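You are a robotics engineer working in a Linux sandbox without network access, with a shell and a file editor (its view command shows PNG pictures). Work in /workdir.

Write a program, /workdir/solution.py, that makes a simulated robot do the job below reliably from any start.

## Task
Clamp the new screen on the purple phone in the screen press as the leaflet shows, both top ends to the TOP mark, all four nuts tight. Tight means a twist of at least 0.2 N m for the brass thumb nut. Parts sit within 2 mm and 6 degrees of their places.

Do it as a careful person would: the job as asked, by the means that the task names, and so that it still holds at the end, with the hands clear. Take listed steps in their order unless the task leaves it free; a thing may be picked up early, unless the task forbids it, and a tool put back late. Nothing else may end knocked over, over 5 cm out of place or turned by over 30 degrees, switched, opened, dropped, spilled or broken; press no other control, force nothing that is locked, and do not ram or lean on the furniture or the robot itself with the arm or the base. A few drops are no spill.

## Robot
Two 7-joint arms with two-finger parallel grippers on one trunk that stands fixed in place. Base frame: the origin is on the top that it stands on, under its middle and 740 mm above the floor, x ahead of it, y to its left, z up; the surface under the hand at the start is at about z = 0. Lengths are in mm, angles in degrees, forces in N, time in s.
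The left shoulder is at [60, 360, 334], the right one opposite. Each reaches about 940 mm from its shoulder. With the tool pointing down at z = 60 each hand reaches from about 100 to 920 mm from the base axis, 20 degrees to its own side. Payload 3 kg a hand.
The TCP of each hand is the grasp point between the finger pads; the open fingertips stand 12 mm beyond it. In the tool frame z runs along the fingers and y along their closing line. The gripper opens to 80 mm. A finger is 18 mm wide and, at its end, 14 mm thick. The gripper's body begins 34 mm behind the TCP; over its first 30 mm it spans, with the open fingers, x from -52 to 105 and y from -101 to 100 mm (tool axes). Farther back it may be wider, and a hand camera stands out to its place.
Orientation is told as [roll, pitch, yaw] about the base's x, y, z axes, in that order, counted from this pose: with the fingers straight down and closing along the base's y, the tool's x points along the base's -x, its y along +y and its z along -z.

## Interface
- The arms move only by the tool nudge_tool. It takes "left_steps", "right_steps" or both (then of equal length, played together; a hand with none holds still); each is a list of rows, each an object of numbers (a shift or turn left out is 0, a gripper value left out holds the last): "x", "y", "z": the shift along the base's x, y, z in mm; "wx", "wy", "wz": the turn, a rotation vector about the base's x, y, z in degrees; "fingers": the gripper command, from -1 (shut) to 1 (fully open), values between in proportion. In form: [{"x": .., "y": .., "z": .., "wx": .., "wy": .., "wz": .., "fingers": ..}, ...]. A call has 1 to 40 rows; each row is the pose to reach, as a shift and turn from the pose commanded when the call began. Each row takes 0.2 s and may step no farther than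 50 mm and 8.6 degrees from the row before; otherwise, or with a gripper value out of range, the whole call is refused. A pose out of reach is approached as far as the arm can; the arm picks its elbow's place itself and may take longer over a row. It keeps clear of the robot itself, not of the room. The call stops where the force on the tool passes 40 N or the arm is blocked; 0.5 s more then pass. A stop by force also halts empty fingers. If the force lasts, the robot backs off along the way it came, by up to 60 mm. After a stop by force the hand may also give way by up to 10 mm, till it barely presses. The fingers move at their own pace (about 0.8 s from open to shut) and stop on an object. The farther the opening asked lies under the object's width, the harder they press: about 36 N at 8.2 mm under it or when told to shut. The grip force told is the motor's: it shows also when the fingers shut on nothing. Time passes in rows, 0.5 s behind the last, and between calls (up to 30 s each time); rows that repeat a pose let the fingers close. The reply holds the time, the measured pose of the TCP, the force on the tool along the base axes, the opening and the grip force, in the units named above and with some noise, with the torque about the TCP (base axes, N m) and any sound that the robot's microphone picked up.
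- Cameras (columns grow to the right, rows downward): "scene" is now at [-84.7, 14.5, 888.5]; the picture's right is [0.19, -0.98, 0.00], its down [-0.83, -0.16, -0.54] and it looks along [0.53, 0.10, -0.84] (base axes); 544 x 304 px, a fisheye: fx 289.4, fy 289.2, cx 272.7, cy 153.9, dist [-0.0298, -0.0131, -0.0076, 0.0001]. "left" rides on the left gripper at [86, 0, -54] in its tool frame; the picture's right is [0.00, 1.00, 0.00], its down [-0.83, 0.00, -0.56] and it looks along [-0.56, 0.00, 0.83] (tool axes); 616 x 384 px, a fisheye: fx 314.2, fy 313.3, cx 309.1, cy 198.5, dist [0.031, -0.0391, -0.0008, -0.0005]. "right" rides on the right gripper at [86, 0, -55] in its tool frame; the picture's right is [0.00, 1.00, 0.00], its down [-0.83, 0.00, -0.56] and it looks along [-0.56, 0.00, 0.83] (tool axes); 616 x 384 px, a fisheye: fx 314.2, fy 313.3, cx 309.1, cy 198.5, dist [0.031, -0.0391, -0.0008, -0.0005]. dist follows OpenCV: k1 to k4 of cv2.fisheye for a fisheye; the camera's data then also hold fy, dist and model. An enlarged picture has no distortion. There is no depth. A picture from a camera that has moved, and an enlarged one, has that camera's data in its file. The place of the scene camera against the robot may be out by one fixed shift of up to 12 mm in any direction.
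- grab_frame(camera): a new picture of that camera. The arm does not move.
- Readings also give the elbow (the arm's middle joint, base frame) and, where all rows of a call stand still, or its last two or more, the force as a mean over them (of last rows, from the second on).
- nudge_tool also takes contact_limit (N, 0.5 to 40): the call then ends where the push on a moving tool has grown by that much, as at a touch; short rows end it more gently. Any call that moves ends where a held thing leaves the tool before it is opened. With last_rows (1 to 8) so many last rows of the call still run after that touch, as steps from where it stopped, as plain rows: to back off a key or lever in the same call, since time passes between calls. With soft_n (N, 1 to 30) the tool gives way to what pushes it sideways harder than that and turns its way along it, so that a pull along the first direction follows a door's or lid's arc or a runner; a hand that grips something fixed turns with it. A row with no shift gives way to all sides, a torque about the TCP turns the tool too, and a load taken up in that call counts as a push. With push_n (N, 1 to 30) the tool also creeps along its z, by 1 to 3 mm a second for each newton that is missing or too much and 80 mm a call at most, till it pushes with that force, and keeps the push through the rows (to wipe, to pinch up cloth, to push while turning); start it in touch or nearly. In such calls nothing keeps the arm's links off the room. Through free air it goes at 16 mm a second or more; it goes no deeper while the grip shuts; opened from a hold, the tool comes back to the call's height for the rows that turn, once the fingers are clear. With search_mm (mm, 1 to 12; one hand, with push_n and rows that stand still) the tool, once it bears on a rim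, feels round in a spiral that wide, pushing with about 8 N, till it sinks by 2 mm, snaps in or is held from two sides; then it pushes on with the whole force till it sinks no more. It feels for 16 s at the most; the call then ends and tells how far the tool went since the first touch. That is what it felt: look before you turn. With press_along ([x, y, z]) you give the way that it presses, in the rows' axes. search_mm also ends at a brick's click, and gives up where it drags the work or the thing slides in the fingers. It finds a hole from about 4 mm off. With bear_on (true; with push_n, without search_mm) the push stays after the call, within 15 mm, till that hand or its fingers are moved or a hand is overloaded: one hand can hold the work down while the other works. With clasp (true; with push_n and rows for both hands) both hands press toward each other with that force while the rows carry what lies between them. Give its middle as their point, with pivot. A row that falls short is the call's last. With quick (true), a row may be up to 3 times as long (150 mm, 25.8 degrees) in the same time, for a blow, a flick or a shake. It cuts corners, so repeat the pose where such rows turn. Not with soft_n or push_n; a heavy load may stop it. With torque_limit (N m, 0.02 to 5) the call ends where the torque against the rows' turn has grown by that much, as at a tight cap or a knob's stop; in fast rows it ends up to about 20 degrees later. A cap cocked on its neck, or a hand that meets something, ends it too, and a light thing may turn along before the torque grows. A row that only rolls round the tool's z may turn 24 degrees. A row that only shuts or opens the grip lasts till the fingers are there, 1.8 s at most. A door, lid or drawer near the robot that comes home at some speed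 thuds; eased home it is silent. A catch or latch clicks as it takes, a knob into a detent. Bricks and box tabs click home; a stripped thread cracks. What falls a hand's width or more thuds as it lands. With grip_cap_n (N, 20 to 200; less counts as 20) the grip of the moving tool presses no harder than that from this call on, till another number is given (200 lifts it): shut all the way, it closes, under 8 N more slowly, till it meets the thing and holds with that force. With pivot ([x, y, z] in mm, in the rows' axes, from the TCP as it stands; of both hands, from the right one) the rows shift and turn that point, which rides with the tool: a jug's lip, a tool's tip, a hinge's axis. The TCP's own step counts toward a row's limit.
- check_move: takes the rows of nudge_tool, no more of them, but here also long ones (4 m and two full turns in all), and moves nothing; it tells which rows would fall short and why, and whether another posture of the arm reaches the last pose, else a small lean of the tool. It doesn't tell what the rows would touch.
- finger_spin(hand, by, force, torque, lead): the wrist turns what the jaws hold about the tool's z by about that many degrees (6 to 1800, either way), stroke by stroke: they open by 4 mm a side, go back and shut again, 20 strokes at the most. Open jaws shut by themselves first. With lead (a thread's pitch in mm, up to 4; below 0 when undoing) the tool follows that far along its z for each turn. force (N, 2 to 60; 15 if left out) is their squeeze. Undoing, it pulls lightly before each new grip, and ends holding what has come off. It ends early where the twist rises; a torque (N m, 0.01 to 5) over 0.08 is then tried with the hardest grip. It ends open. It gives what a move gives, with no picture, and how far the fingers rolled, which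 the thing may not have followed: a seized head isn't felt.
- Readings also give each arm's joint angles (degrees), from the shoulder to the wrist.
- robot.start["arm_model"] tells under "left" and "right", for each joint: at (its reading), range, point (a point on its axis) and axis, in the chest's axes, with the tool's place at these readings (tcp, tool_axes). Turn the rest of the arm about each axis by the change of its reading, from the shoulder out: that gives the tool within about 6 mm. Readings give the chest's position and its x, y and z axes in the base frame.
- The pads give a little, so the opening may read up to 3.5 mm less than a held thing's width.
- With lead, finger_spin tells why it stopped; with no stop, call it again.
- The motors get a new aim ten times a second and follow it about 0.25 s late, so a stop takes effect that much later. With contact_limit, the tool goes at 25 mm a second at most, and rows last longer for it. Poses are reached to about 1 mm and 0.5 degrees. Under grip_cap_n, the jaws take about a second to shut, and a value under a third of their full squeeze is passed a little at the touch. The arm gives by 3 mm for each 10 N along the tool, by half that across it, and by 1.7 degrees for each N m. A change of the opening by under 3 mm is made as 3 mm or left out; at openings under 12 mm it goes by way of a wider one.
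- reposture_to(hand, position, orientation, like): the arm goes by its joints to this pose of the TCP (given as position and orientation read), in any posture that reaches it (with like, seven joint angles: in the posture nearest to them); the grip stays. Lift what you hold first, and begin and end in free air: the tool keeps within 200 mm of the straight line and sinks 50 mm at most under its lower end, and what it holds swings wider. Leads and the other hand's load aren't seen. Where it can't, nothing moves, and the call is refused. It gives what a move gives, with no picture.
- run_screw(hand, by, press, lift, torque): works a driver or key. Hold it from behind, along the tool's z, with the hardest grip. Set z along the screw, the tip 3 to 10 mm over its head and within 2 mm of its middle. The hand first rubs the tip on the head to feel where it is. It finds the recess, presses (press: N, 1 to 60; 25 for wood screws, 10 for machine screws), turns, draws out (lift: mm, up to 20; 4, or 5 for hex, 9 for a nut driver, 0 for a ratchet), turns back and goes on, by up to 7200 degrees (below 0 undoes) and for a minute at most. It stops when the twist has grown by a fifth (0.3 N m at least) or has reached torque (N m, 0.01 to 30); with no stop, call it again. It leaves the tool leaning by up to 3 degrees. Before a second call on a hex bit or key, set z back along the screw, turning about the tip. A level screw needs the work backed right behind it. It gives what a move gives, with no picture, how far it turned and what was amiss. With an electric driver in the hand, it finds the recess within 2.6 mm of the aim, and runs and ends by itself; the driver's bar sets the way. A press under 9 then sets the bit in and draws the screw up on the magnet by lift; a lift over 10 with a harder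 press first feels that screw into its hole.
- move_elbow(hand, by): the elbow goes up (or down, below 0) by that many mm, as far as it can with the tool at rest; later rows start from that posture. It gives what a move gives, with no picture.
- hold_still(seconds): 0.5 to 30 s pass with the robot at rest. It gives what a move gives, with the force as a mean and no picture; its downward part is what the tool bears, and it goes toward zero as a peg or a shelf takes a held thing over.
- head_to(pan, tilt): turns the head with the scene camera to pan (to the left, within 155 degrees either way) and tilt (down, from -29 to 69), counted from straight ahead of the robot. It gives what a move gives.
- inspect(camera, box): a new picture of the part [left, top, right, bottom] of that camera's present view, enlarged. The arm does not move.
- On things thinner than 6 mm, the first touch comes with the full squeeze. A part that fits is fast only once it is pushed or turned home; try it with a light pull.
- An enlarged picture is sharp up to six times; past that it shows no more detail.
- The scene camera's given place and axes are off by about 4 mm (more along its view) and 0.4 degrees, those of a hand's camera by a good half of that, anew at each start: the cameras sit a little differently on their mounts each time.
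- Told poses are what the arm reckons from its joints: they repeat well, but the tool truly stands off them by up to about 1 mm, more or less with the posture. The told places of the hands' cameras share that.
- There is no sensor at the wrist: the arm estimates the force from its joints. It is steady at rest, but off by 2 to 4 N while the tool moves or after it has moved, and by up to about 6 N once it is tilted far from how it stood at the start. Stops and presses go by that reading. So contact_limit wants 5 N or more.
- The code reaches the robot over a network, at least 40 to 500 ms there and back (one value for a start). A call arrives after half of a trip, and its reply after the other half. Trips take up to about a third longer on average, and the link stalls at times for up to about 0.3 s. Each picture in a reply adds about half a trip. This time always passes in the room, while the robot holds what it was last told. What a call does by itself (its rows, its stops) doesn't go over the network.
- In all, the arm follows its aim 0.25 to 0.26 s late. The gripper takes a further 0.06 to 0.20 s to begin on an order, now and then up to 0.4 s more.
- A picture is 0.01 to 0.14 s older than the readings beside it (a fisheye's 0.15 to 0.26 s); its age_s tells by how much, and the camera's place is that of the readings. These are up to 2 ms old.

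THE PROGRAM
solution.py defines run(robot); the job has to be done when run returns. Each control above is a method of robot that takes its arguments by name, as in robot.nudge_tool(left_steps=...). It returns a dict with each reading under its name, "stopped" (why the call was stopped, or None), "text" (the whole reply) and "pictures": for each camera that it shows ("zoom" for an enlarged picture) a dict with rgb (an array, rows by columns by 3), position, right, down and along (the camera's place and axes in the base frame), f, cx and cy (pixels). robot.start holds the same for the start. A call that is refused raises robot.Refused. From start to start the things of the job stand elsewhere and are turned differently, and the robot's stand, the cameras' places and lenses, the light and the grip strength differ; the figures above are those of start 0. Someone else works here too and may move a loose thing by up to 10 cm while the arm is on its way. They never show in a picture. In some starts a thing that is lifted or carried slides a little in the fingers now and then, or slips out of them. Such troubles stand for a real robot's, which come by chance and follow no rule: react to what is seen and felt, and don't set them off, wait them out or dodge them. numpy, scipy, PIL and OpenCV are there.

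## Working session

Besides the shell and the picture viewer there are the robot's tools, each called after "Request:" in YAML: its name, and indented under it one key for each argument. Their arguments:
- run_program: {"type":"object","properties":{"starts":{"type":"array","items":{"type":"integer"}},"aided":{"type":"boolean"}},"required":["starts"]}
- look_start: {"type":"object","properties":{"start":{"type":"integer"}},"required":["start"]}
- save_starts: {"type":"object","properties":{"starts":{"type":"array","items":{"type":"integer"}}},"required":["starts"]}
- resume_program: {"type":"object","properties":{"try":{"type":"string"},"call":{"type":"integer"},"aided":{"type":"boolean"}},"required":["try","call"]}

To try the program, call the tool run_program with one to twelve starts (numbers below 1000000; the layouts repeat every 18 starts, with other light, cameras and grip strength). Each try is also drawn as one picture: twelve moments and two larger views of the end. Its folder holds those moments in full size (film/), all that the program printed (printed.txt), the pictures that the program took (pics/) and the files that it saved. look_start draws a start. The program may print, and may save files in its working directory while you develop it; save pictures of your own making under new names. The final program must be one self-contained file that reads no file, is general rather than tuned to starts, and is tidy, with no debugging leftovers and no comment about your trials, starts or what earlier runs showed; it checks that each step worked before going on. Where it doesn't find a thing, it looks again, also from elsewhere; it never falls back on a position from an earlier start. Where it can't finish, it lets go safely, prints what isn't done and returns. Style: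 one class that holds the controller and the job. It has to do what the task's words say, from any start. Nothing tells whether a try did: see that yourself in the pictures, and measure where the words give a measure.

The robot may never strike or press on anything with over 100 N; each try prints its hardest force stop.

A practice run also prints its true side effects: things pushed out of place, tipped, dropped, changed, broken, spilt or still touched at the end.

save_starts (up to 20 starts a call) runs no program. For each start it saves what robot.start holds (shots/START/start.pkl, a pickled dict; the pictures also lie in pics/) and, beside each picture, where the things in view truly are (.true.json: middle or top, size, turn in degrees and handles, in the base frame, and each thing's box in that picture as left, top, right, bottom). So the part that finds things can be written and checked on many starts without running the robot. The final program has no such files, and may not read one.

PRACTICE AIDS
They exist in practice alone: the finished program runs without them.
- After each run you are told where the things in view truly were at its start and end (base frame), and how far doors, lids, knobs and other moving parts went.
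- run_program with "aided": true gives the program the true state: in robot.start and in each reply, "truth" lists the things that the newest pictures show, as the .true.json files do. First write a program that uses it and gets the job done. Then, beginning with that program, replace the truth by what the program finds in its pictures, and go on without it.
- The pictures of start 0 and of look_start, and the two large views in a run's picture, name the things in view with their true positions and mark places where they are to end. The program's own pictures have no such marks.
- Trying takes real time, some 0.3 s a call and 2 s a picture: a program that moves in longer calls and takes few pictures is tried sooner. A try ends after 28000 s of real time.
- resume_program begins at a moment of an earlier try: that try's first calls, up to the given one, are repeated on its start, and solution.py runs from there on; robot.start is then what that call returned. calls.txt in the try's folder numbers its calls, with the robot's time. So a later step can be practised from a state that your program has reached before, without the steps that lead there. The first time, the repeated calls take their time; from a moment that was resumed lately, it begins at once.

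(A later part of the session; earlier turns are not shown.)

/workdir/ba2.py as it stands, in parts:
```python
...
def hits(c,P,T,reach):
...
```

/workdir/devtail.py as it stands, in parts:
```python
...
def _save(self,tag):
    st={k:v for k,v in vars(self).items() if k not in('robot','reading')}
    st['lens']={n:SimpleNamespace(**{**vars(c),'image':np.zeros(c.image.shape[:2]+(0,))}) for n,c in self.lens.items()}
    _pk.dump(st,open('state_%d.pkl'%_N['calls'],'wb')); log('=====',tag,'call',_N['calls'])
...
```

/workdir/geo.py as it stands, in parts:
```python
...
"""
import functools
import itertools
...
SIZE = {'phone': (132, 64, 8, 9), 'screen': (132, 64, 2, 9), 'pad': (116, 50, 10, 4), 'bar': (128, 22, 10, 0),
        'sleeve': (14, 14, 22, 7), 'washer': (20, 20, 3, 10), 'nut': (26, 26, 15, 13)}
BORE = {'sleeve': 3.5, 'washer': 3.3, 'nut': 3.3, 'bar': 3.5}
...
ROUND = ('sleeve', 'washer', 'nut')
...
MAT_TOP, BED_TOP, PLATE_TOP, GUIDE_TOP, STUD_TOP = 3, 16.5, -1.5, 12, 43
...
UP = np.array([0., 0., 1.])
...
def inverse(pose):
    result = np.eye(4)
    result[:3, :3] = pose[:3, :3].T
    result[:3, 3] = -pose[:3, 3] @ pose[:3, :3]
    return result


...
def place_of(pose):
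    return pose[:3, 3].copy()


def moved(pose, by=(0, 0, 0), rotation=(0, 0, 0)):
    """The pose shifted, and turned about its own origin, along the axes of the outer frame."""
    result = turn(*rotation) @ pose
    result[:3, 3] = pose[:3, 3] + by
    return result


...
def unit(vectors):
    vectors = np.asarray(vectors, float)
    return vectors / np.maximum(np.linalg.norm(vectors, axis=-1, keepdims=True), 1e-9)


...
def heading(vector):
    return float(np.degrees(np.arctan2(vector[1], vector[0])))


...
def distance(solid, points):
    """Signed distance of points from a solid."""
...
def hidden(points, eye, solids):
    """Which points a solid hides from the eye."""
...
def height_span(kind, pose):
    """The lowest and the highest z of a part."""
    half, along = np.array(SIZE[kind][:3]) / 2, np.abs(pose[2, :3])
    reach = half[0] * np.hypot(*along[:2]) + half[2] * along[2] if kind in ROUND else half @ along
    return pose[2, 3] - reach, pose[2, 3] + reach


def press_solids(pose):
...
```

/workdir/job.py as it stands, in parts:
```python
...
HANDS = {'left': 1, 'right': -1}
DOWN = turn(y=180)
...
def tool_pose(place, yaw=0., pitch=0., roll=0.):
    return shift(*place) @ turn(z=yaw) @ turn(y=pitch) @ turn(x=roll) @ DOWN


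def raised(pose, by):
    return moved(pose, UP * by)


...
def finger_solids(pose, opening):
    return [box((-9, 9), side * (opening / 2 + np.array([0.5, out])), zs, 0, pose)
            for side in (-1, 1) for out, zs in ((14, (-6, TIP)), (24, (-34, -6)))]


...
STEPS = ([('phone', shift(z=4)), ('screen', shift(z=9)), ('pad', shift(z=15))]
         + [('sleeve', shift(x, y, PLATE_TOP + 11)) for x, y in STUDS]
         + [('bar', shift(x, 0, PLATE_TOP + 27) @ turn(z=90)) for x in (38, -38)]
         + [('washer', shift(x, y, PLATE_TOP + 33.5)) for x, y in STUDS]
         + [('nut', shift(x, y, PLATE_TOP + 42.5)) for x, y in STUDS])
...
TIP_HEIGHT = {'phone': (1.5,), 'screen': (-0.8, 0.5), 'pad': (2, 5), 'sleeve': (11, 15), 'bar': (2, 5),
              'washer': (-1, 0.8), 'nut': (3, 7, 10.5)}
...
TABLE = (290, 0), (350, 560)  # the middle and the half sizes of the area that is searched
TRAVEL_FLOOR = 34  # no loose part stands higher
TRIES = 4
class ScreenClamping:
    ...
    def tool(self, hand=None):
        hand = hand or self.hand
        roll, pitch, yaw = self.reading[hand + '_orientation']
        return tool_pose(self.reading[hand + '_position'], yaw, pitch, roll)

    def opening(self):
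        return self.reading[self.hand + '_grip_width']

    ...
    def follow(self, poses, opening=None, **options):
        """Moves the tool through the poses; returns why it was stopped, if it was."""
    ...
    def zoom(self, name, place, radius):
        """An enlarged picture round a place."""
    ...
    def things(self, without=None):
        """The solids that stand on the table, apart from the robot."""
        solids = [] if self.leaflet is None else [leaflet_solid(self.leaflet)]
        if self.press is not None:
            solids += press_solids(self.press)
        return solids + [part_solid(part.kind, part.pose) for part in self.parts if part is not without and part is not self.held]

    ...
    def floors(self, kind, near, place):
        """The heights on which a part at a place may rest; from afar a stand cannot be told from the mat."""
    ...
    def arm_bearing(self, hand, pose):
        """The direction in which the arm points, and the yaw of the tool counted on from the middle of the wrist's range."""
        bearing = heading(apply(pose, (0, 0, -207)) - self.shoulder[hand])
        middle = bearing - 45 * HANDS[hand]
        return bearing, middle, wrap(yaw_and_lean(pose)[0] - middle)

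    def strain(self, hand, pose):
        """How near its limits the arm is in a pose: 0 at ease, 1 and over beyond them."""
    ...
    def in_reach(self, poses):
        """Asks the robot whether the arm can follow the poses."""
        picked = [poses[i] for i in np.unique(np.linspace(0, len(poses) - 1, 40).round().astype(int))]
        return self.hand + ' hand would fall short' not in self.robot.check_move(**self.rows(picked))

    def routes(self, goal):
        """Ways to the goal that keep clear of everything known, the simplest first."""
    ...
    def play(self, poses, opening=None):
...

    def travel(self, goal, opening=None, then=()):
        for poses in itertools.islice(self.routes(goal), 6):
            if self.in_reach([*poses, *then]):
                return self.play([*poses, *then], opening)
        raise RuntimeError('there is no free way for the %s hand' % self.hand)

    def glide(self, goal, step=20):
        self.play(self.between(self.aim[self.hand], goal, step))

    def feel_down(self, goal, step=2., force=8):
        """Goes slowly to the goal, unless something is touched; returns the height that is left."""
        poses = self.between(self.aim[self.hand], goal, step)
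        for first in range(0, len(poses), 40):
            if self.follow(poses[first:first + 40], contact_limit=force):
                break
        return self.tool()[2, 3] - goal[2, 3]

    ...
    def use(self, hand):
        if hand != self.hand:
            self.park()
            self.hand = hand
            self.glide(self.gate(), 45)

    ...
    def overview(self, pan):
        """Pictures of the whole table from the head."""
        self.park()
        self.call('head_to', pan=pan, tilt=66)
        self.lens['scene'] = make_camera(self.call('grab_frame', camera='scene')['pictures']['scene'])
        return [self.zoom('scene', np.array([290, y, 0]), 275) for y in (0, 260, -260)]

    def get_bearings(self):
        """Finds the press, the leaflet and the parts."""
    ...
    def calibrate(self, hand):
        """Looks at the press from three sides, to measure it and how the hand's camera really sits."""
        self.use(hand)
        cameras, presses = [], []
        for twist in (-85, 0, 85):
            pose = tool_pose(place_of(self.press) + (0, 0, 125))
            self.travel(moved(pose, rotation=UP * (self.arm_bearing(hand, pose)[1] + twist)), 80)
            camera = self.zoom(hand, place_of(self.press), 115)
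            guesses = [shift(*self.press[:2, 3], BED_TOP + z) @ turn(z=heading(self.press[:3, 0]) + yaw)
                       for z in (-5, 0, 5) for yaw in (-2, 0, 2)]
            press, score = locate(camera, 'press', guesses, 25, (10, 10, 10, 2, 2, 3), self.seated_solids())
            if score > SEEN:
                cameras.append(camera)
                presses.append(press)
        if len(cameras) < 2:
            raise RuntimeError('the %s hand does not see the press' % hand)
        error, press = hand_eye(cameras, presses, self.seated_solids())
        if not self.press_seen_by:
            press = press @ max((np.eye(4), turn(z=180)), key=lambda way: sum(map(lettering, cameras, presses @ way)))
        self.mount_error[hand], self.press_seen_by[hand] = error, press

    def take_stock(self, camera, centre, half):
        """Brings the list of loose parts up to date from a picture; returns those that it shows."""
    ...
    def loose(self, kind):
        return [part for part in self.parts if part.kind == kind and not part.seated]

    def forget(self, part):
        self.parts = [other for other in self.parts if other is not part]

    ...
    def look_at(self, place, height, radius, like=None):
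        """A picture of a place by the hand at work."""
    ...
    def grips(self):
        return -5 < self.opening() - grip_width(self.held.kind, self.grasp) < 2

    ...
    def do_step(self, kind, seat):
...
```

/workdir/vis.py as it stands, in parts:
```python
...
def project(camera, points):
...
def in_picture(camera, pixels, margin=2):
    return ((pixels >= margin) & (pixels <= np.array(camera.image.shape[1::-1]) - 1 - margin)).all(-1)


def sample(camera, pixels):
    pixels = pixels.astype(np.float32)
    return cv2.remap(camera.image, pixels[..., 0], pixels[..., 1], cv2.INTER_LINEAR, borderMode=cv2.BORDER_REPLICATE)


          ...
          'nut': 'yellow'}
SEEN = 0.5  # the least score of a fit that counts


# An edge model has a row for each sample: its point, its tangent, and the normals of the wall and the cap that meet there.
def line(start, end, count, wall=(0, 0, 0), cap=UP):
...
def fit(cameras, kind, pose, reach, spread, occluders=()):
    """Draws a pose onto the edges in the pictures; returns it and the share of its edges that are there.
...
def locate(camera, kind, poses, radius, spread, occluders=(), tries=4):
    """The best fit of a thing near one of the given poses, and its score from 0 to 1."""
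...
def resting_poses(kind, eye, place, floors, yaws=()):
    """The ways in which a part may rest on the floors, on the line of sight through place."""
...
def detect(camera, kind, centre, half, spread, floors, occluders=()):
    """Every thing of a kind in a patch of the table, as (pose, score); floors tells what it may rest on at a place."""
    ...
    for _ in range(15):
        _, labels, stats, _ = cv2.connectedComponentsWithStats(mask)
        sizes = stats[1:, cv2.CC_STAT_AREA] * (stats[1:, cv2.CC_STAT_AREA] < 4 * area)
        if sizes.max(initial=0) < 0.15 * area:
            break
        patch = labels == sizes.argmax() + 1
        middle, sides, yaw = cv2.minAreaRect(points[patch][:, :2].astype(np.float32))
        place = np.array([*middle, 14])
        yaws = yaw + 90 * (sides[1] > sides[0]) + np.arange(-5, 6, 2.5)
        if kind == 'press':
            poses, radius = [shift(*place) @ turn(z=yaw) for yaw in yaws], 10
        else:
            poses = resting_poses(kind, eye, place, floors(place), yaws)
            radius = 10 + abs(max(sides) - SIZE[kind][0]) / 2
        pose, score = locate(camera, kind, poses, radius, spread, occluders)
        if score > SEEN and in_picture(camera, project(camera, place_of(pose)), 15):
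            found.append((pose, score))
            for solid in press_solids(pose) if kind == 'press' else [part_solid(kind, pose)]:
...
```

```bash
cd /workdir && sed -n 346,680p job.py; cat devtail.py exp.py build.py
```

```text
            bed = [box((-59, 59), (-26, 26), (-1, 0), 0, self.press)] * (kind in ('screen', 'washer'))
            for pose, score in detect(camera, kind, centre, half, (10, 10, 3, 6, 6, 5) if near else (10, 10, 2, 1, 1, 5),
                                      floors, occluders + bed):
                pose = at_rest(camera, kind, pose, floors(place_of(pose)), near)
                if near and kind in STANDS and abs(height_span(kind, pose)[0] - STAND_TOP) < 0.1:
                    (x, y), foot = STANDS[kind], moved(self.press, (*(pose - self.press)[:2, 3], -BED_TOP))
                    self.stands = [stand for stand in self.stands if np.linalg.norm((stand[0] - pose)[:2, 3]) > 15]
                    self.stands.append(box((-x, x), (-y, y), (0, STAND_TOP), 0, foot))
                part = SimpleNamespace(kind=kind, pose=pose, score=score + 0.1 * near, seated=False)
                twins = [other for other in self.loose(kind) if np.linalg.norm((other.pose - pose)[:2, 3]) < 13]
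                if near or all(other.score < score for other in twins):
                    self.parts = [other for other in self.parts if all(other is not twin for twin in twins)] + [part]
                    shown.append(part)
            for part in sorted(self.loose(kind), key=lambda part: -part.score)[wanted + 1:]:
                self.forget(part)
            occluders += [part_solid(kind, part.pose) for part in self.loose(kind)
                          if kind not in ROUND or any(part is other for other in shown)]
        return shown

    def loose(self, kind):
        return [part for part in self.parts if part.kind == kind and not part.seated]

    def forget(self, part):
        self.parts = [other for other in self.parts if other is not part]

    def viewpoints(self, hand, place, height, like=None):
        """Poses from which a hand's camera looks at a place, the easiest first."""
        found = []
        for yaw, (pitch, roll) in itertools.product(range(0, 360, 15), ((0, 0), (20, 0), (-20, 0), (0, 20), (0, -20), (40, 0))):
            pose = tool_pose(place, yaw, pitch, roll) @ shift(z=-height)
            strain = self.strain(hand, pose)
            if strain < 1:
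                away = 0 if like is None else np.linalg.norm(rotation_between(like, pose)) / 90
                found.append((strain ** 2 + away + np.hypot(pitch, roll) / 30, pose))
        balls, solids = hand_balls(80), self.obstacles()
        return (pose for _, pose in sorted(found, key=lambda item: item[0]) if clearance([pose], balls, solids) > 8)

    def look_at(self, place, height, radius, like=None):
        """A picture of a place by the hand at work."""
        for pose in itertools.islice(self.viewpoints(self.hand, place, height, like), 0, 24, 3):
            for poses in itertools.islice(self.routes(pose), 3):
                if self.in_reach(poses):
                    self.play(poses, 80)
                    return self.zoom(self.hand, place, radius)
        raise RuntimeError('the %s hand finds no place to look from' % self.hand)

    def examine(self, part, like):
        """Looks closely at a loose part and its neighbours; returns the part as it lies now."""
        radius = 60 if part.kind in ROUND else 90
        camera = self.look_at(place_of(part.pose), 95 if part.kind in ROUND else 120, radius, like)
        self.forget(part)
        shown = [other for other in self.take_stock(camera, place_of(part.pose), 1.3 * radius) if other.kind == part.kind]
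        away = [np.linalg.norm((other.pose - part.pose)[:3, 3]) for other in shown]
        if min(away, default=np.inf) > 25:
            raise RuntimeError('the %s is not where it was' % part.kind)
        return shown[int(np.argmin(away))]

    def search(self, kind):
        """Looks for a kind of part from the head, and then from the hands, spot by spot."""
        for pan in (0, -25, 25):
            for camera in self.overview(pan):
                self.take_stock(camera, *TABLE)
            if self.loose(kind):
                return
        raise RuntimeError('no %s is to be found' % kind)

    # ------------------------------------------------------------------------------------- planning

    def room_for(self, kind, grasp, pose, solids):
        """The least gap that the open hand has at a part, coming in or lifting it."""
        tool = pose @ grasp
        poses = [tool, raised(tool, 15), raised(tool, 40)] + [backed(tool, by) for by in (15, 40) if tool[2, 2] > -0.99]
        return clearance(poses, hand_balls(grip_width(kind, grasp) + 2 * JAW_GAP), solids)

    def best_grip(self, part, options, hands=HANDS):
        """The cheapest of the options (cost, grasp, where the part may be put) that a hand has room and reach for."""
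        solids, ranked, best = self.obstacles(part), [], None
        for hand, (cost, grasp, targets) in itertools.product(hands, options):
            strain = 0 if self.held else max(self.strain(hand, raised(part.pose @ grasp, z)) for z in (0, 45))
            if strain < 1:
                ranked.append((cost + strain ** 2 + 0.4 * (hand != self.hand) + 0.4 * (hand not in self.press_seen_by),
                               hand, grasp, targets))
        for cost, hand, grasp, targets in sorted(ranked, key=lambda item: item[0]):
            if best and cost >= best.cost:
                break
            gap = 15 if self.held else self.room_for(part.kind, grasp, part.pose, solids)
            if gap < 0.4:
                continue
            cost += crowding(gap)
            strains = [max(self.strain(hand, raised(target @ grasp, z)) for z in (0, 70)) for target in targets]
            for strain, target in sorted(zip(strains, targets), key=lambda item: item[0])[:12]:
                if strain >= 1 or best and cost + strain ** 2 >= best.cost:
                    break
                gap = self.room_for(part.kind, grasp, raised(target, 1.5), solids)
                total = cost + strain ** 2 + crowding(gap)
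                if gap >= 0.4 and (not best or total < best.cost):
                    best = SimpleNamespace(cost=total, part=part, hand=hand, grasp=grasp, target=target)
        return best

    def grasps(self, kind, pitches, offsets, on_edge=False):
        """(cost, grasp) for the ways to take a part from its upper side."""
        height = SIZE[kind][1 if on_edge else 2]
        for (rank, tip), yaw, pitch, along in itertools.product(
                enumerate((height - 7,) if on_edge else TIP_HEIGHT[kind]), range(0, 360, 15 if kind in ROUND else 180), pitches, offsets):
            z = tip - height / 2 + TIP * np.cos(np.radians(pitch)) + 9 * np.sin(np.radians(abs(pitch)))
            yield 0.8 * rank + abs(pitch) / 15 + abs(along) / 30, tool_pose((along, 0, z), yaw, pitch)

    def direct_plan(self, part, seat):
        """A grasp with which the part can go straight to its seat."""
        kind = part.kind
        if part.pose[2, 2] < 0.7:
            return None
        step = 30 if kind in ROUND else 360 if kind in MARKINGS else 180
        targets = [self.press @ seat @ turn(z=yaw) for yaw in range(0, 360, step)]
        grasps = self.grasps(kind, (0, 15, -15, 30) if kind in ('sleeve', 'bar', 'pad') else (0,),
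                             (0, 20, -20, 38, -38) if kind == 'bar' else (0,))
        return self.best_grip(part, [(cost, grasp, targets) for cost, grasp in grasps])

    def free_places(self, part, lean):
        """Poses in which a part may be set down in the open, leaning so (a turn in its own frame)."""
        solids = self.things(part) + self.stands + peg_solids(self.press) + ROBOT_FEET
        spots = apply(self.press, list(itertools.product(range(-300, 301, 20), range(-80, 161, 20), [6 - BED_TOP])))
        room = np.min([distance(solid, spots) for solid in solids], 0)
        merit = np.minimum(room, 60) - 0.1 * np.linalg.norm(spots - (380, 0, 0), axis=1)
        poses, mat = [], mat_solid(self.press)
        for spot in spots[np.argsort(-merit)]:
            if len(poses) > 36:
                break
            if all(np.linalg.norm(spot - place_of(pose)) > 70 for pose in poses):
                for yaw in range(0, 360, 30):
                    pose = shift(*spot[:2], MAT_TOP - height_span(part.kind, lean)[0]) @ turn(z=yaw) @ lean
                    balls = part_balls(part.kind, pose)
                    if clearance([np.eye(4)], balls, solids) > 14 and distance(mat, balls[:, :3] * (1, 1, 0)).max() < 0.1:
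                        poses.append(pose)
        return poses

    def staging_plan(self, part):
        """A grasp with which a part that lies badly can be set down in the open, so that it comes to rest as it should."""
        kind, pose, options = part.kind, part.pose, []
        if kind in ROUND and pose[2, 2] < 0.9:
            tilt, floor = angle(pose[:3, 2], UP), height_span(kind, pose)[0]
            rest = 90 * (tilt > 130)
            for lean in (0, 10, 17, 23):
                targets = self.free_places(part, turn(y=rest + lean))
                for way, pitch in itertools.product((0, 180), range(-45, 46, 5)):
                    tool = tool_pose(place_of(pose), heading(pose[:3, 2]) + way, pitch)
                    depth = (floor + 1.2 + 9 * abs(tool[2, 0]) - pose[2, 3]) / -tool[2, 2] + TIP
                    if depth < TIP - 2:
                        options.append((lean / 12 + abs(pitch) / 60, inverse(pose) @ backed(tool, max(depth, 3)), targets))
        elif kind == 'bar' and pose[2, 2] < 0.7:
            side = turn(x=90 * np.sign(pose[2, 1]))
            for lean in (56, 59):
                targets = [target for way in (1, -1) for target in self.free_places(part, side @ turn(x=way * (90 - lean)))]
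                options += [(cost + lean - 56, inverse(side) @ grasp, targets)
                            for cost, grasp in self.grasps(kind, (0, 15, -15, 30), (0, 25, -25, 50, -50), True)]
        else:
            targets = self.free_places(part, np.eye(4))
            offsets = (0,) if kind in ROUND else (0, 25, -25, 45, -45, 58, -58) if kind == 'bar' else (0, 20, -20)
            options = [(cost, grasp, targets) for cost, grasp in self.grasps(kind, (0, 15, -15, 30, 42), offsets)]
        plan = self.best_grip(part, options)
        if plan:
            plan.cost += 5
        return plan

    # ------------------------------------------------------------------------------------- handling

    def pick(self, plan):
        part, pose = plan.part, plan.part.pose @ plan.grasp
        top = max(height_span(part.kind, part.pose)[1] + 6, TRAVEL_FLOOR) + TIP + 3 - pose[2, 3]
        self.travel(backed(pose, top / -pose[2, 2] + 8), grip_width(part.kind, plan.grasp) + 2 * JAW_GAP, [backed(pose, top)])
        if self.feel_down(pose, 2) > 2:
            raise RuntimeError('a finger met something beside the ' + part.kind)
        self.set_fingers(0, grip_cap_n=22 if part.kind in ('screen', 'pad') else 200)
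        self.held, self.grasp = part, inverse(part.pose) @ self.tool()
        self.check_grip()
        self.glide(raised(pose, top + 10), 10)

    def grips(self):
        return -5 < self.opening() - grip_width(self.held.kind, self.grasp) < 2

    def check_grip(self):
        if not self.grips():
            raise RuntimeError('the %s is not in the fingers' % self.held.kind)

    def sight_in_hand(self, camera):
        """Measures how the held part sits in the fingers."""
        kind, frame = self.held.kind, self.tool() @ DOWN
        camera, fingers = posed(camera, inverse(frame) @ camera.pose), finger_solids(DOWN, self.opening())
        expected, spread = DOWN @ inverse(self.grasp), (4, 2, 3, 1, 6, 1)
        poses = [moved(expected, UP * z, (0, pitch, 0)) for z in (0, -3, 3) for pitch in (0, -4, 4, -9, 9, -16, 16)]
        pose, score = max(fit([camera], kind, expected, 2, spread, fingers), locate(camera, kind, poses, 12, spread, fingers),
                          key=lambda result: result[1])
        if score < SEEN:
            raise RuntimeError('the %s is not to be seen in the fingers' % kind)
        self.grasp = inverse(pose) @ DOWN

    def sight_press(self, camera):
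        """The press, as this picture shows it."""
        hiding = finger_solids(self.tool(), self.opening()) + self.seated_solids()
        if self.held:
            hiding.append(part_solid(self.held.kind, self.tool() @ inverse(self.grasp)))
        press, score = fit([camera], 'press', self.press_seen_by[self.hand], 2.5, (1.5, 1.5, 1, .2, .2, .4), hiding)
        return press if score > 0.4 else self.press_seen_by[self.hand]

    def seat_part(self, seat):
        """Lowers the held part to its seat."""
        kind = self.held.kind
        underside = seat[2, 3] - SIZE[kind][2] / 2
        entry = max((STUD_TOP if kind in BORE else GUIDE_TOP) - underside, 0)
        goal = self.press_seen_by[self.hand] @ seat @ self.grasp
        above = raised(goal, STUD_TOP + 12 - underside)
        self.travel(above, then=self.between(above, raised(goal, entry + 12), 10))
        for attempt in range(4):
            self.check_grip()
            camera = self.zoom(self.hand, apply(self.tool(), (0, 0, 25)), 110)
            self.sight_in_hand(camera if kind not in ROUND else self.zoom(self.hand, apply(self.tool(), (0, 0, 10)), 30))
            goal = self.sight_press(camera) @ seat @ self.grasp
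            self.play([raised(goal, entry + z) for z in (12, 8, 4)])
            if kind == 'nut':
                return
            if self.feel_down(raised(goal, -1), 1.5, 10) < 2.5 - min(TIP_HEIGHT[kind][0] - 1, 0):
                return
            self.glide(raised(goal, entry + 12), 10)
        raise RuntimeError('the %s does not go down to its seat' % kind)

    def set_down(self, target):
        goal = target @ self.grasp
        top = TRAVEL_FLOOR + 10
        self.travel(raised(goal, top), then=self.between(raised(goal, top), raised(goal, 14), 10))
        self.feel_down(raised(goal, -1), 1.5, 6)
        self.let_go()

    def let_go(self):
        """Opens the fingers a little and backs out."""
        self.set_fingers(grip_width(self.held.kind, self.grasp) + 2 * JAW_GAP)
        self.held.pose, self.held = self.tool() @ inverse(self.grasp), None
        clear = backed(self.aim[self.hand], 25)
        self.play(self.between(self.aim[self.hand], clear, 7) + self.between(clear, raised(clear, max(95 - clear[2, 3], 1)), 15))

    def confirm(self, part, seat):
        """Checks that a part sits in its seat."""
        target = self.press_seen_by[self.hand] @ seat
        camera = self.look_at(place_of(target), 85 if part.kind in ROUND else 115, 50 if part.kind in ROUND else 110, self.tool())
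        hiding = press_solids(self.press)[1:] + self.seated_solids()
        pose, score = fit([camera], part.kind, target, 3, (3, 3, 3, 4, 4, 4), hiding)
        error = inverse(target) @ pose
        if score < SEEN or np.linalg.norm(error[:2, 3]) > 2.5 or abs(error[2, 3]) > 3.5 or angle(error[:3, 2], UP) > 5:
            raise RuntimeError('the %s does not sit in its place' % part.kind)
        part.pose, part.seated = self.press @ seat, True

    def plan_for(self, parts, seat):
        """The best plan for one of the parts, and whether it leads straight to the seat."""
        for direct in (True, False):
            plans = [self.direct_plan(part, seat) if direct else self.staging_plan(part) for part in parts]
            if any(plans):
                return min(filter(None, plans), key=lambda plan: plan.cost - 3 * plan.part.score), direct
        return None, False

    def fetch(self, kind, seat):
        """Picks up a part of a kind; returns the plan, and whether it leads straight to the seat."""
        if not self.loose(kind):
            self.search(kind)
        plan, _ = self.plan_for(self.loose(kind), seat)
        part = plan.part if plan else max(self.loose(kind), key=lambda part: part.score)
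        hand = plan.hand if plan else min(HANDS, key=lambda hand: self.strain(hand, tool_pose(place_of(part.pose) + 100 * UP)))
        for _ in HANDS:
            if hand not in self.press_seen_by:
                self.calibrate(hand)
            self.use(hand)
            part = self.examine(part, plan and plan.part.pose @ plan.grasp)
            plan, direct = self.plan_for([part], seat)
            if not plan:
                break
            if plan.hand == hand:
                self.pick(plan)
                return plan, direct
            hand = plan.hand
        raise RuntimeError('there is no way to take the ' + kind)

    def install(self, kind, seat):
        """Takes a part one stage on; returns whether it is in its seat now."""
        plan, direct = self.fetch(kind, seat)
        if not direct:
            self.set_down(plan.target)
            return False
        seat = inverse(self.press) @ plan.target
        self.seat_part(seat)
        if kind == 'nut':
            return True
        self.let_go()
        self.confirm(plan.part, seat)
        return True

    def recover(self):
        """Empties the hand after a mishap and brings it up."""
        if self.hand is None:
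            return
        self.aim[self.hand] = self.tool()
        if self.held and not self.grips():
            place = place_of(self.tool() @ inverse(self.grasp))
            self.held.pose[:3, 3], self.held = (*place[:2], self.floors(self.held.kind, True, place)[-1] + 5), None
            self.set_fingers(self.opening() + 2 * JAW_GAP)
        self.glide(raised(self.tool(), max(125 - self.tool()[2, 3], 5)), 8)
        if self.held:
            plan = self.best_grip(self.held, [(0, self.grasp, self.free_places(self.held, np.eye(4)))], [self.hand])
            self.set_down(plan.target)

    def run(self):
        self.get_bearings()
        for kind, seat in STEPS:
            self.do_step(kind, seat)
        self.park()

    def do_step(self, kind, seat):
        troubled = False
        for _ in range(TRIES):
            try:
                if troubled:
                    self.recover()
                troubled = False
                if self.install(kind, seat):
                    return
            except (RuntimeError, self.robot.Refused) as trouble:
                print(trouble)
                troubled = True
        raise RuntimeError('the %s could not be put in place' % kind)


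def run(robot):
    ScreenClamping(robot).run()
import time as _t, pickle as _pk, traceback as _tb
np.set_printoptions(suppress=True,precision=2,linewidth=200)
_print=print
def print(*a,**k):
    if 'file' not in k: _print('PRINT',*a,file=_LOG,flush=True)
    _print(*a,**k)
_LOG=open('log.txt','w')
def log(*a): print(*a,file=_LOG,flush=True)
def desc(p): return '%s yaw %.1f tilt %.1f'%(place_of(p),heading(p[:3,0]),angle(p[:3,2],UP))
def tdesc(p): y,l=yaw_and_lean(p); return '%s yaw %.1f lean %s'%(place_of(p),y,l[:2])
def err(a,b): return 'd%s r%s'%(place_of(a)-place_of(b),rotation_between(b,a))
_N={'calls':0,'pics':0}
C=ScreenClamping
def wrapm(name,before=None,after=None):
    f=getattr(C,name)
    def g(self,*a,**k):
        if before: before(self,*a,**k)
        t=_t.process_time()
        r=f(self,*a,**k)
        if after: after(self,r,_t.process_time()-t,*a,**k)
        return r
    setattr(C,name,g)
def _call(self,r,dt,control,**k):
    _N['calls']+=1; h=self.hand
    if control in('inspect','grab_frame'):
        _N['pics']+=1; log('   #%d %s %s'%(_N['calls'],control,k)); return
    if h and h+'_position' in r:
        o={a:b for a,b in k.items() if 'steps' not in a}
        log('   #%d t%.0f %s %s %s p%s o%s F%s w%.1f g%.0f el%s q7=%.0f q4=%.0f%s'%(_N['calls'],r['time'],control,h[0],o or '',r[h+'_position'],r[h+'_orientation'],r[h+'_ft_force'],r[h+'_grip_width'],r[h+'_grasp_force'],[round(v) for v in r[h+'_elbow']],r[h+'_joint angles'][6],r[h+'_joint angles'][3],' STOP '+r['stopped'].replace('the force on the tool','F')[:90] if r['stopped'] else ''))
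        extra=[l for l in r['text'].split('\n') if not l.startswith(('time','left_','right_','chest','head pan'))]
        extra=[l for l in extra if "joints allow" not in l and not l.startswith(('stops so far','stopped in row'))]
        if extra: log('      TEXT',extra)
wrapm('call',after=_call)
def _reach(self,r,dt,poses):
    _N['calls']+=1
    if not r: log('   #%d out of reach'%_N['calls'],tdesc(poses[-1]),self.robot_text)
_cm=None
def _truth(self,kind,place):
    T=[t for t in self.reading.get('truth',[]) if {'phone':'body'}.get(kind,kind) in t['name'].split()[-1]]
    if not T: return ''
    t=min(T,key=lambda t:np.linalg.norm(np.array(t['centre'])-place)); return ' TRUE %s yaw %s tilt %s'%(t['centre'],t['yaw'],t['tilt'])
wrapm('in_reach',after=_reach)
wrapm('calibrate',after=lambda s,r,dt,h:log('CAL',h,err(s.mount_error[h],np.eye(4)),desc(s.press_seen_by[h]),'%.1fs'%dt))
wrapm('take_stock',after=lambda s,r,dt,*a:log('STOCK %.1fs'%dt,*['\n     %s %s %.2f'%(p.kind,desc(p.pose),p.score)+_truth(s,p.kind,place_of(p.pose)) for p in r]))
wrapm('best_grip',after=lambda s,r,dt,p,*o:log('PLAN %.1fs'%dt,p.kind,place_of(p.pose),r and '%s cost %.2f pick %s put %s'%(r.hand,r.cost,tdesc(p.pose@r.grasp),tdesc(r.target@r.grasp))))
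_G={}
wrapm('sight_in_hand',before=lambda s,c:_G.update(g=s.grasp),after=lambda s,r,dt,c:log('INHAND',s.held.kind,err(DOWN@inverse(s.grasp),DOWN@inverse(_G['g'])),'now',desc(DOWN@inverse(s.grasp))))
wrapm('sight_press',after=lambda s,r,dt,c:log('PRESS',err(r,s.press_seen_by[s.hand])))
wrapm('feel_down',after=lambda s,r,dt,g,*a,**k:log('FELT',err(s.tool(),g)))
_fit=fit
def fit(cams,kind,pose,reach,spread,occ=()):
    r=_fit(cams,kind,pose,reach,spread,occ)
    import sys
    who=sys._getframe(1).f_code.co_name
    if who!='locate': log('  fit',who,kind,'%.2f'%r[1],err(r[0],pose))
    return r
def _save(self,tag):
    st={k:v for k,v in vars(self).items() if k not in('robot','reading')}
    st['lens']={n:SimpleNamespace(**{**vars(c),'image':np.zeros(c.image.shape[:2]+(0,))}) for n,c in self.lens.items()}
    _pk.dump(st,open('state_%d.pkl'%_N['calls'],'wb')); log('=====',tag,'call',_N['calls'])
wrapm('do_step',before=lambda s,k,seat:_save(s,k+' %s'%seat[:2,3]))
class _Robot:
    def __init__(s,r): s._r=r; s.start=r.start; s.Refused=r.Refused
    def __getattr__(s,n):
        f=getattr(s._r,n)
        if n!='check_move': return f
        def g(**k):
            r=f(**k); C.robot_text=r['text'][:250]; return r
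        return g
RESUME=None
def job(j): j.run()
def run(robot):
    robot=_Robot(robot); t0=_t.time()
    try:
        if RESUME:
            j=C.__new__(C); vars(j).update(_pk.loads(RESUME)); j.robot,j.reading=robot,dict(robot.start)
        else: j=C(robot)
        job(j)
    except Exception:
        log(_tb.format_exc()); _print(_tb.format_exc()[-150:])
    print('calls',_N,'cpu %.0f real %.0f'%(_t.process_time(),_t.time()-t0))
def job(j):
    j.get_bearings()
    for kind,seat in STEPS[:13]: j.do_step(kind,seat)
    _save(j,'end')
import sys
def body(f): return ''.join(l for l in open(f) if not l.startswith(('from geo import','from vis import')))
s=open('geo.py').read().rstrip()+'\n\n\n'+body('vis.py').rstrip()+'\n\n\n'+body('job.py')
for f in sys.argv[1:]: s+='\n\n'+open(f).read()
open('solution.py','w').write(s)
compile(s,'solution.py','exec'); print(len(s.splitlines()),'lines')
```

```bash
cd /workdir && ls runs | tail -8 && grep -n "=====" runs/014_start9/log.txt && awk '/===== sleeve/{c++} c==1' runs/014_start9/log.txt | cut -c1-230 | head -70
```

```text
012_start7
012_start9
013_start10
013_start16
013_start9
014_start10
014_start16
014_start9
49:===== phone [0. 0.] call 21
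87:===== screen [0. 0.] call 43
115:===== pad [0. 0.] call 61
141:===== sleeve [38. 52.] call 79
191:===== sleeve [-38. -52.] call 108
223:===== sleeve [ 38. -52.] call 128
251:===== sleeve [-38.  52.] call 148
===== sleeve [38. 52.] call 79
PLAN 0.2s sleeve [ 488.92 -216.77   14.  ] right cost 0.15 pick [ 488.92 -216.77   26.3 ] yaw -0.0 lean [ 0. -0.] put [ 364.82 -102.84   37.3 ] yaw 0.3 lean [ 0. -0.]
PLAN 0.2s sleeve [ 497.74 -156.34   11.  ] right cost 0.15 pick [ 497.74 -156.34   23.3 ] yaw -0.0 lean [ 0. -0.] put [ 364.82 -102.84   37.3 ] yaw 0.3 lean [ 0. -0.]
PLAN 0.3s sleeve [472.35  47.92  14.  ] right cost 0.15 pick [472.35  47.92  26.3 ] yaw -0.0 lean [ 0. -0.] put [ 364.82 -102.84   37.3 ] yaw 0.3 lean [ 0. -0.]
PLAN 0.6s sleeve [395.97  80.23  14.  ] right cost 0.15 pick [395.97  80.23  26.3 ] yaw -0.0 lean [ 0. -0.] put [ 364.82 -102.84   37.3 ] yaw 0.3 lean [ 0. -0.]
   #81 t144 nudge_tool r  p[396.6, 80.4, 109.1] o[-0.1, -0.1, 0.0] F[0.2, 0.8, 1.2] w79.5 g0 el[198, -223, 597] q7=59 q4=126
   #82 inspect {'camera': 'right', 'box': [199, 64, 419, 284]}
STOCK 0.3s 
     sleeve [395.88  79.85  14.  ] yaw 0.0 tilt 0.0 1.04 TRUE [396.0, 80.0, 14.0] yaw 99.0 tilt 0
PLAN 0.7s sleeve [395.88  79.85  14.  ] right cost 0.15 pick [395.88  79.85  26.3 ] yaw -0.0 lean [ 0. -0.] put [ 364.82 -102.84   37.3 ] yaw 0.3 lean [ 0. -0.]
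   #84 t148 nudge_tool r  p[395.9, 80.0, 49.2] o[0.0, -0.1, -0.4] F[1.0, 1.1, 1.2] w26.1 g0 el[222, -199, 567] q7=62 q4=125
   #85 t150 nudge_tool r {'contact_limit': 8} p[396.7, 79.8, 26.3] o[0.0, -0.1, -0.4] F[0.8, 0.5, 1.3] w21.2 g0 el[231, -189, 553] q7=62 q4=124
FELT d[ 0.82 -0.05  0.  ] r[-0.  -0.1 -0.4]
   #86 t152 nudge_tool r {'grip_cap_n': 200} p[396.7, 79.8, 26.3] o[0.0, -0.1, -0.4] F[1.0, 0.6, 1.2] w12.8 g28 el[231, -189, 553] q7=62 q4=124
   #87 t154 nudge_tool r  p[395.8, 80.2, 59.2] o[0.0, -0.1, -0.4] F[1.3, 0.7, 0.1] w12.8 g28 el[218, -202, 572] q7=61 q4=125
   #89 t156 nudge_tool r  p[365.7, -102.5, 93.8] o[0.1, -0.3, -0.3] F[1.2, 0.8, 1.0] w12.8 g28 el[152, -293, 640] q7=44 q4=156
   #90 inspect {'camera': 'right', 'box': [117, 0, 501, 384]}
   #91 inspect {'camera': 'right', 'box': [221, 207, 397, 384]}
  fit sight_in_hand sleeve 0.90 d[-0.75 -0.08  0.39] r[-0.23  0.43  0.  ]
INHAND sleeve d[-0.75 -0.08  0.39] r[-0.23  0.43  0.  ] now [ -1.59  -0.04 -11.91] yaw 0.4 tilt 0.6
  fit sight_press press 0.86 d[ 0.44 -0.24  0.01] r[ 0.02 -0.06  0.09]
PRESS d[ 0.44 -0.24  0.01] r[ 0.02 -0.06  0.09]
   #92 t158 nudge_tool r  p[367.4, -102.6, 85.9] o[0.1, -0.8, -0.3] F[0.5, 0.9, 1.2] w12.8 g28 el[161, -290, 637] q7=46 q4=156
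   #93 t160 nudge_tool r {'contact_limit': 10} p[367.5, -102.5, 82.0] o[0.1, -0.8, -0.3] F[2.2, 0.9, 2.4] w12.8 g28 el[165, -288, 635] q7=46 q4=156 STOP stopped in row 5 (right hand): F changed by as much as was asked; the command
FELT d[ 0.73  0.52 46.02] r[-0.15 -0.21 -0.25]
   #94 t161 nudge_tool r  p[367.4, -102.4, 93.1] o[0.1, -0.8, -0.3] F[1.2, 1.0, -0.8] w12.8 g28 el[154, -293, 640] q7=45 q4=156
   #95 inspect {'camera': 'right', 'box': [117, 0, 501, 384]}
   #96 inspect {'camera': 'right', 'box': [221, 207, 397, 384]}
  fit sight_in_hand sleeve 0.91 d[ 0.01 -0.17  0.23] r[-0.15  0.71  0.  ]
INHAND sleeve d[ 0.01 -0.17  0.23] r[-0.15  0.71  0.  ] now [ -1.58  -0.2  -11.69] yaw 0.4 tilt 1.3
  fit sight_press press 0.85 d[ 0.46 -0.34  0.09] r[ 0.01 -0.06  0.13]
PRESS d[ 0.46 -0.34  0.09] r[ 0.01 -0.06  0.13]
   #97 t164 nudge_tool r  p[367.3, -102.7, 85.5] o[0.4, -1.6, -0.3] F[1.7, 1.5, 0.7] w12.8 g28 el[161, -290, 637] q7=47 q4=156
   #98 t165 nudge_tool r {'contact_limit': 10} p[367.6, -102.4, 81.9] o[0.4, -1.6, -0.3] F[2.1, 1.2, 1.6] w12.8 g28 el[165, -288, 635] q7=47 q4=156 STOP stopped in row 6 (right hand): F changed by as much as was asked; the command
FELT d[ 0.93  0.54 46.04] r[ 0.01 -0.29 -0.28]
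   #99 t167 nudge_tool r  p[367.4, -102.4, 93.3] o[0.4, -1.6, -0.3] F[0.8, 0.4, -2.3] w12.8 g28 el[154, -293, 640] q7=46 q4=157
   #100 inspect {'camera': 'right', 'box': [117, 0, 501, 384]}
   #101 inspect {'camera': 'right', 'box': [221, 207, 397, 384]}
  fit sight_in_hand sleeve 0.89 d[-0.25  0.04 -0.34] r[-0.25  1.1   0.01]
INHAND sleeve d[-0.25  0.04 -0.34] r[-0.25  1.1   0.01] now [ -1.83  -0.16 -12.03] yaw 0.4 tilt 2.4
  fit sight_press press 0.81 d[ 0.25 -0.36  0.11] r[ 0.01 -0.06  0.08]
PRESS d[ 0.25 -0.36  0.11] r[ 0.01 -0.06  0.08]
   #102 t169 nudge_tool r  p[366.8, -102.7, 85.9] o[0.4, -2.6, -0.3] F[1.8, 1.8, 1.4] w12.8 g28 el[160, -290, 637] q7=49 q4=157
   #103 t177 nudge_tool r {'contact_limit': 10} p[366.3, -102.8, 38.1] o[0.4, -2.6, -0.3] F[0.2, 0.9, 1.2] w12.5 g28 el[202, -260, 611] q7=56 q4=155 STOP stopped in row 33 (right hand): F changed by as much as was asked; the comma
FELT d[-0.13  0.3   1.85] r[-0.25 -0.19 -0.23]
   #104 t178 nudge_tool r  p[366.6, -102.8, 38.1] o[0.4, -2.6, -0.3] F[0.7, 0.2, 1.8] w20.6 g0 el[202, -260, 611] q7=56 q4=155
   #105 t180 nudge_tool r  p[365.9, -103.4, 94.6] o[0.4, -2.6, -0.3] F[0.2, 1.7, -0.6] w20.6 g0 el[151, -295, 641] q7=48 q4=158
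   #107 t182 nudge_tool r  p[365.5, -102.3, 110.1] o[0.1, -0.2, -0.3] F[2.2, 0.5, 0.6] w80.0 g0 el[137, -301, 646] q7=42 q4=156
   #108 inspect {'camera': 'right', 'box': [211, 86, 404, 279]}
  fit confirm sleeve 0.97 d[0.58 0.05 1.58] r[-0.14 -0.22 -0.  ]
```

```bash
cd /workdir && python - <<'EOF'
import re
s=open('job.py').read()
def rep(a,b,n=1):
    global s
    assert s.count(a)==n,(s.count(a),a)
    s=s.replace(a,b)
rep('''    def travel(self, goal, opening=None, then=()):
        for poses in itertools.islice(self.routes(goal), 6):
            if self.in_reach([*poses, *then]):
                return self.play([*poses, *then], opening)
        raise RuntimeError('there is no free way for the %s hand' % self.hand)
''','''    def try_travel(self, goal, opening=None, then=()):
        """Goes to the goal and on through further poses, if there is a way; returns whether there was."""
        for poses in itertools.islice(self.routes(goal), 4):
            if self.in_reach([*poses, *then]):
                self.play([*poses, *then], opening)
                return True
        return False

    def travel(self, goal, opening=None, then=()):
        if not self.try_travel(goal, opening, then):
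            raise RuntimeError('there is no free way for the %s hand' % self.hand)
''')
rep('''        for twist in (-85, 0, 85):
            pose = tool_pose(place_of(self.press) + (0, 0, 125))
            self.travel(moved(pose, rotation=UP * (self.arm_bearing(hand, pose)[1] + twist)), 80)
''','''        above = tool_pose(place_of(self.press) + (0, 0, 125))
        middle = self.arm_bearing(hand, above)[1]
        for twists in ((-85, -60, -40), (0, 15, -15), (85, 60, 40)):
            if not any(self.try_travel(moved(above, rotation=UP * (middle + twist)), 80) for twist in twists):
                continue
''')
rep('''            for pose, score in detect(camera, kind, centre, half, (10, 10, 3, 6, 6, 5) if near else (10, 10, 2, 1, 1, 5),
                                      floors, occluders + bed):
''','''            hits = detect(camera, kind, centre, half, NEAR if near else FAR, floors, occluders + bed)
            for part in self.loose(kind) if near else ():
                place = place_of(part.pose)
                if in_view(camera, place, occluders) and all(np.linalg.norm(place - place_of(hit[0])) > 13 for hit in hits):
                    poses = resting_poses(kind, place_of(camera.pose), place, floors(place), heading(part.pose[:3, 0]) + YAWS)
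                    hits.append(locate(camera, kind, [part.pose, *poses], 10, NEAR, occluders))
                    part.score *= 0.7
            for pose, score in (hit for hit in hits if hit[1] > SEEN):
''')
rep('[wanted + 1:]','[wanted:]')
rep('''            for poses in itertools.islice(self.routes(pose), 3):
                if self.in_reach(poses):
                    self.play(poses, 80)
                    return self.zoom(self.hand, place, radius)
''','''            if self.try_travel(pose, 80):
                return self.zoom(self.hand, place, radius)
''')
rep('''        radius = 60 if part.kind in ROUND else 90
        camera = self.look_at(place_of(part.pose), 95 if part.kind in ROUND else 120, radius, like)
        self.forget(part)
        shown = [other for other in self.take_stock(camera, place_of(part.pose), 1.3 * radius) if other.kind == part.kind]
        away = [np.linalg.norm((other.pose - part.pose)[:3, 3]) for other in shown]
        if min(away, default=np.inf) > 25:
            raise RuntimeError('the %s is not where it was' % part.kind)
        return shown[int(np.argmin(away))]

    def search(self, kind):
        """Looks for a kind of part from the head, and then from the hands, spot by spot."""
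        for pan in (0, -25, 25):
            for camera in self.overview(pan):
                self.take_stock(camera, *TABLE)
            if self.loose(kind):
                return
        raise RuntimeError('no %s is to be found' % kind)
''','''        place, (height, radius) = place_of(part.pose), (95, 60) if part.kind in ROUND else (120, 90)
        shown = self.take_stock(self.look_at(place, height, radius, like), place, 1.3 * radius)
        for other in sorted(shown, key=lambda other: np.linalg.norm(place_of(other.pose) - place)):
            if other.kind == part.kind and np.linalg.norm(place_of(other.pose) - place) < 25:
                return other
        self.forget(part)
        self.look_around(place)
        raise RuntimeError('the %s is not where it was' % part.kind)

    def look_around(self, place):
        self.take_stock(self.look_at(place, 190, 150, self.tool()), place, 190)

    def easier_hand(self, place):
        return min(HANDS, key=lambda hand: min(self.strain(hand, tool_pose(place + 100 * UP, yaw)) for yaw in range(0, 360, 45))
                   + 0.3 * (hand != self.hand))

    def search(self, kind):
        """Looks for a kind of part from the head, and then from the hands, spot by spot."""
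        for part in self.parts:
            part.score *= 0.8
        for pan in (0, -25, 25):
            for camera in self.overview(pan):
                self.take_stock(camera, *TABLE)
            if self.loose(kind):
                return
        for place in [place_of(self.press), *SPOTS]:
            self.use(self.easier_hand(place))
            with contextlib.suppress(RuntimeError):
                self.look_around(place)
            if self.loose(kind):
                return
        raise RuntimeError('no %s is to be found' % kind)
''')
rep('''TRAVEL_FLOOR = 34''','''SPOTS = [np.array([x, y, 10]) for y in (-420, -250, -80, 80, 250, 420) for x in (200, 410)]  # where the hands search
TRAVEL_FLOOR = 34''')
rep('''        if self.feel_down(pose, 2) > 2:
            raise RuntimeError('a finger met something beside the ' + part.kind)
''','''        camera = self.zoom(self.hand, place_of(part.pose), 0.6 * SIZE[part.kind][0] + 20)
        hiding = finger_solids(self.tool(), self.opening()) + self.things(part)
        seen, score = fit([camera], part.kind, part.pose, 2.5, (2, 2, .02, .02, .02, .02 if part.kind in ROUND else 1), hiding)
        if score < 0.4:
            raise RuntimeError('the %s has moved' % part.kind)
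        part.pose, pose = seen, seen @ plan.grasp
        if self.feel_down(pose, 2) > 2:
            raise RuntimeError('a finger met something beside the ' + part.kind)
''')
rep('''        self.glide(raised(pose, top + 10), 10)
''','''        in_press = distance(press_solids(self.press)[0], place_of(part.pose) * (1, 1, 0)) < 1
        self.glide(raised(pose, max(top + 10, in_press * (BED_TOP + STUD_TOP + 8 - height_span(part.kind, part.pose)[0]))), 10)
''')
rep('''        pose, score = max(fit([camera], kind, expected, 2, spread, fingers), locate(camera, kind, poses, 12, spread, fingers),
                          key=lambda result: result[1])
        if score < SEEN:
            raise RuntimeError('the %s is not to be seen in the fingers' % kind)
        self.grasp = inverse(pose) @ DOWN
''','''        pose, score = fit([camera], kind, expected, 2, spread, fingers)
        slid, better = locate(camera, kind, poses, 12, spread, fingers)
        if max(score, better) < SEEN:
            raise RuntimeError('the %s is not to be seen in the fingers' % kind)
        if better > score + 0.08:
            pose = slid
        # The distance along the line of sight is the least sure: within its doubt, the part is taken not to have slid sideways.
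        sight = unit(place_of(pose) - place_of(camera.pose))
        pose = moved(pose, sight * np.clip((expected[0, 3] - pose[0, 3]) / sight[0], -1.5, 1.5))
        self.grasp = inverse(pose) @ DOWN
''')
rep('''            if self.feel_down(raised(goal, -1), 1.5, 10) < 2.5 - min(TIP_HEIGHT[kind][0] - 1, 0):
                return
            self.glide(raised(goal, entry + 12), 10)
        raise RuntimeError('the %s does not go down to its seat' % kind)
''','''            if self.lower(goal):
                return
            self.glide(raised(self.aim[self.hand], goal[2, 3] + entry + 12 - self.tool()[2, 3]), 10)
        raise RuntimeError('the %s does not go down to its seat' % kind)

    def lower(self, goal):
        """Feels the held part down, and round where its bore catches on a stud; returns whether it is home."""
        slack = 2.5 + max(1 - TIP_HEIGHT[self.held.kind][0], 0)
        for _ in range(3):
            if self.feel_down(raised(goal, -1), 1.5, 8) < slack:
                return True
            if self.held.kind not in BORE or not self.grips():
                break
            height = self.tool()[2, 3]
            self.follow([self.aim[self.hand]], push_n=8, search_mm=3)
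            self.aim[self.hand] = self.tool()
            goal = moved(goal, (*(self.tool() - goal)[:2, 3], 0))
            if self.tool()[2, 3] > height - 1.5:
                break
            if self.tool()[2, 3] - goal[2, 3] < slack - 1:
                return True
        return False
''')
rep('''        hand = plan.hand if plan else min(HANDS, key=lambda hand: self.strain(hand, tool_pose(place_of(part.pose) + 100 * UP)))
''','''        hand = plan.hand if plan else self.easier_hand(place_of(part.pose))
''')
open('job.py','w').write(s)

s=open('vis.py').read()
rep('''SEEN = 0.5  # the least score of a fit that counts
''','''SEEN = 0.5  # the least score of a fit that counts
NEAR, FAR = (10, 10, 3, 6, 6, 5), (10, 10, 2, 1, 1, 5)  # how freely a resting part is fitted, from a hand and from the head
YAWS = np.arange(-5, 6, 2.5)
''')
rep("np.arange(-5, 6, 2.5)\n        if kind","YAWS\n        if kind")
rep('''def sample(camera, pixels):''','''def in_view(camera, place, occluders):
    return in_picture(camera, project(camera, place), 40) and not hidden(place[None], place_of(camera.pose), occluders)[0]


def sample(camera, pixels):''')
open('vis.py','w').write(s)
s=open('geo.py').read()
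rep('import functools','import contextlib\nimport functools')
open('geo.py','w').write(s)
EOF
cat > exp.py <<'EOF'
def job(j):
    j.get_bearings()
    for kind,seat in STEPS[:14]: j.do_step(kind,seat)
    _save(j,'end')
EOF
python build.py devtail.py exp.py
```

```text
1400 lines
```

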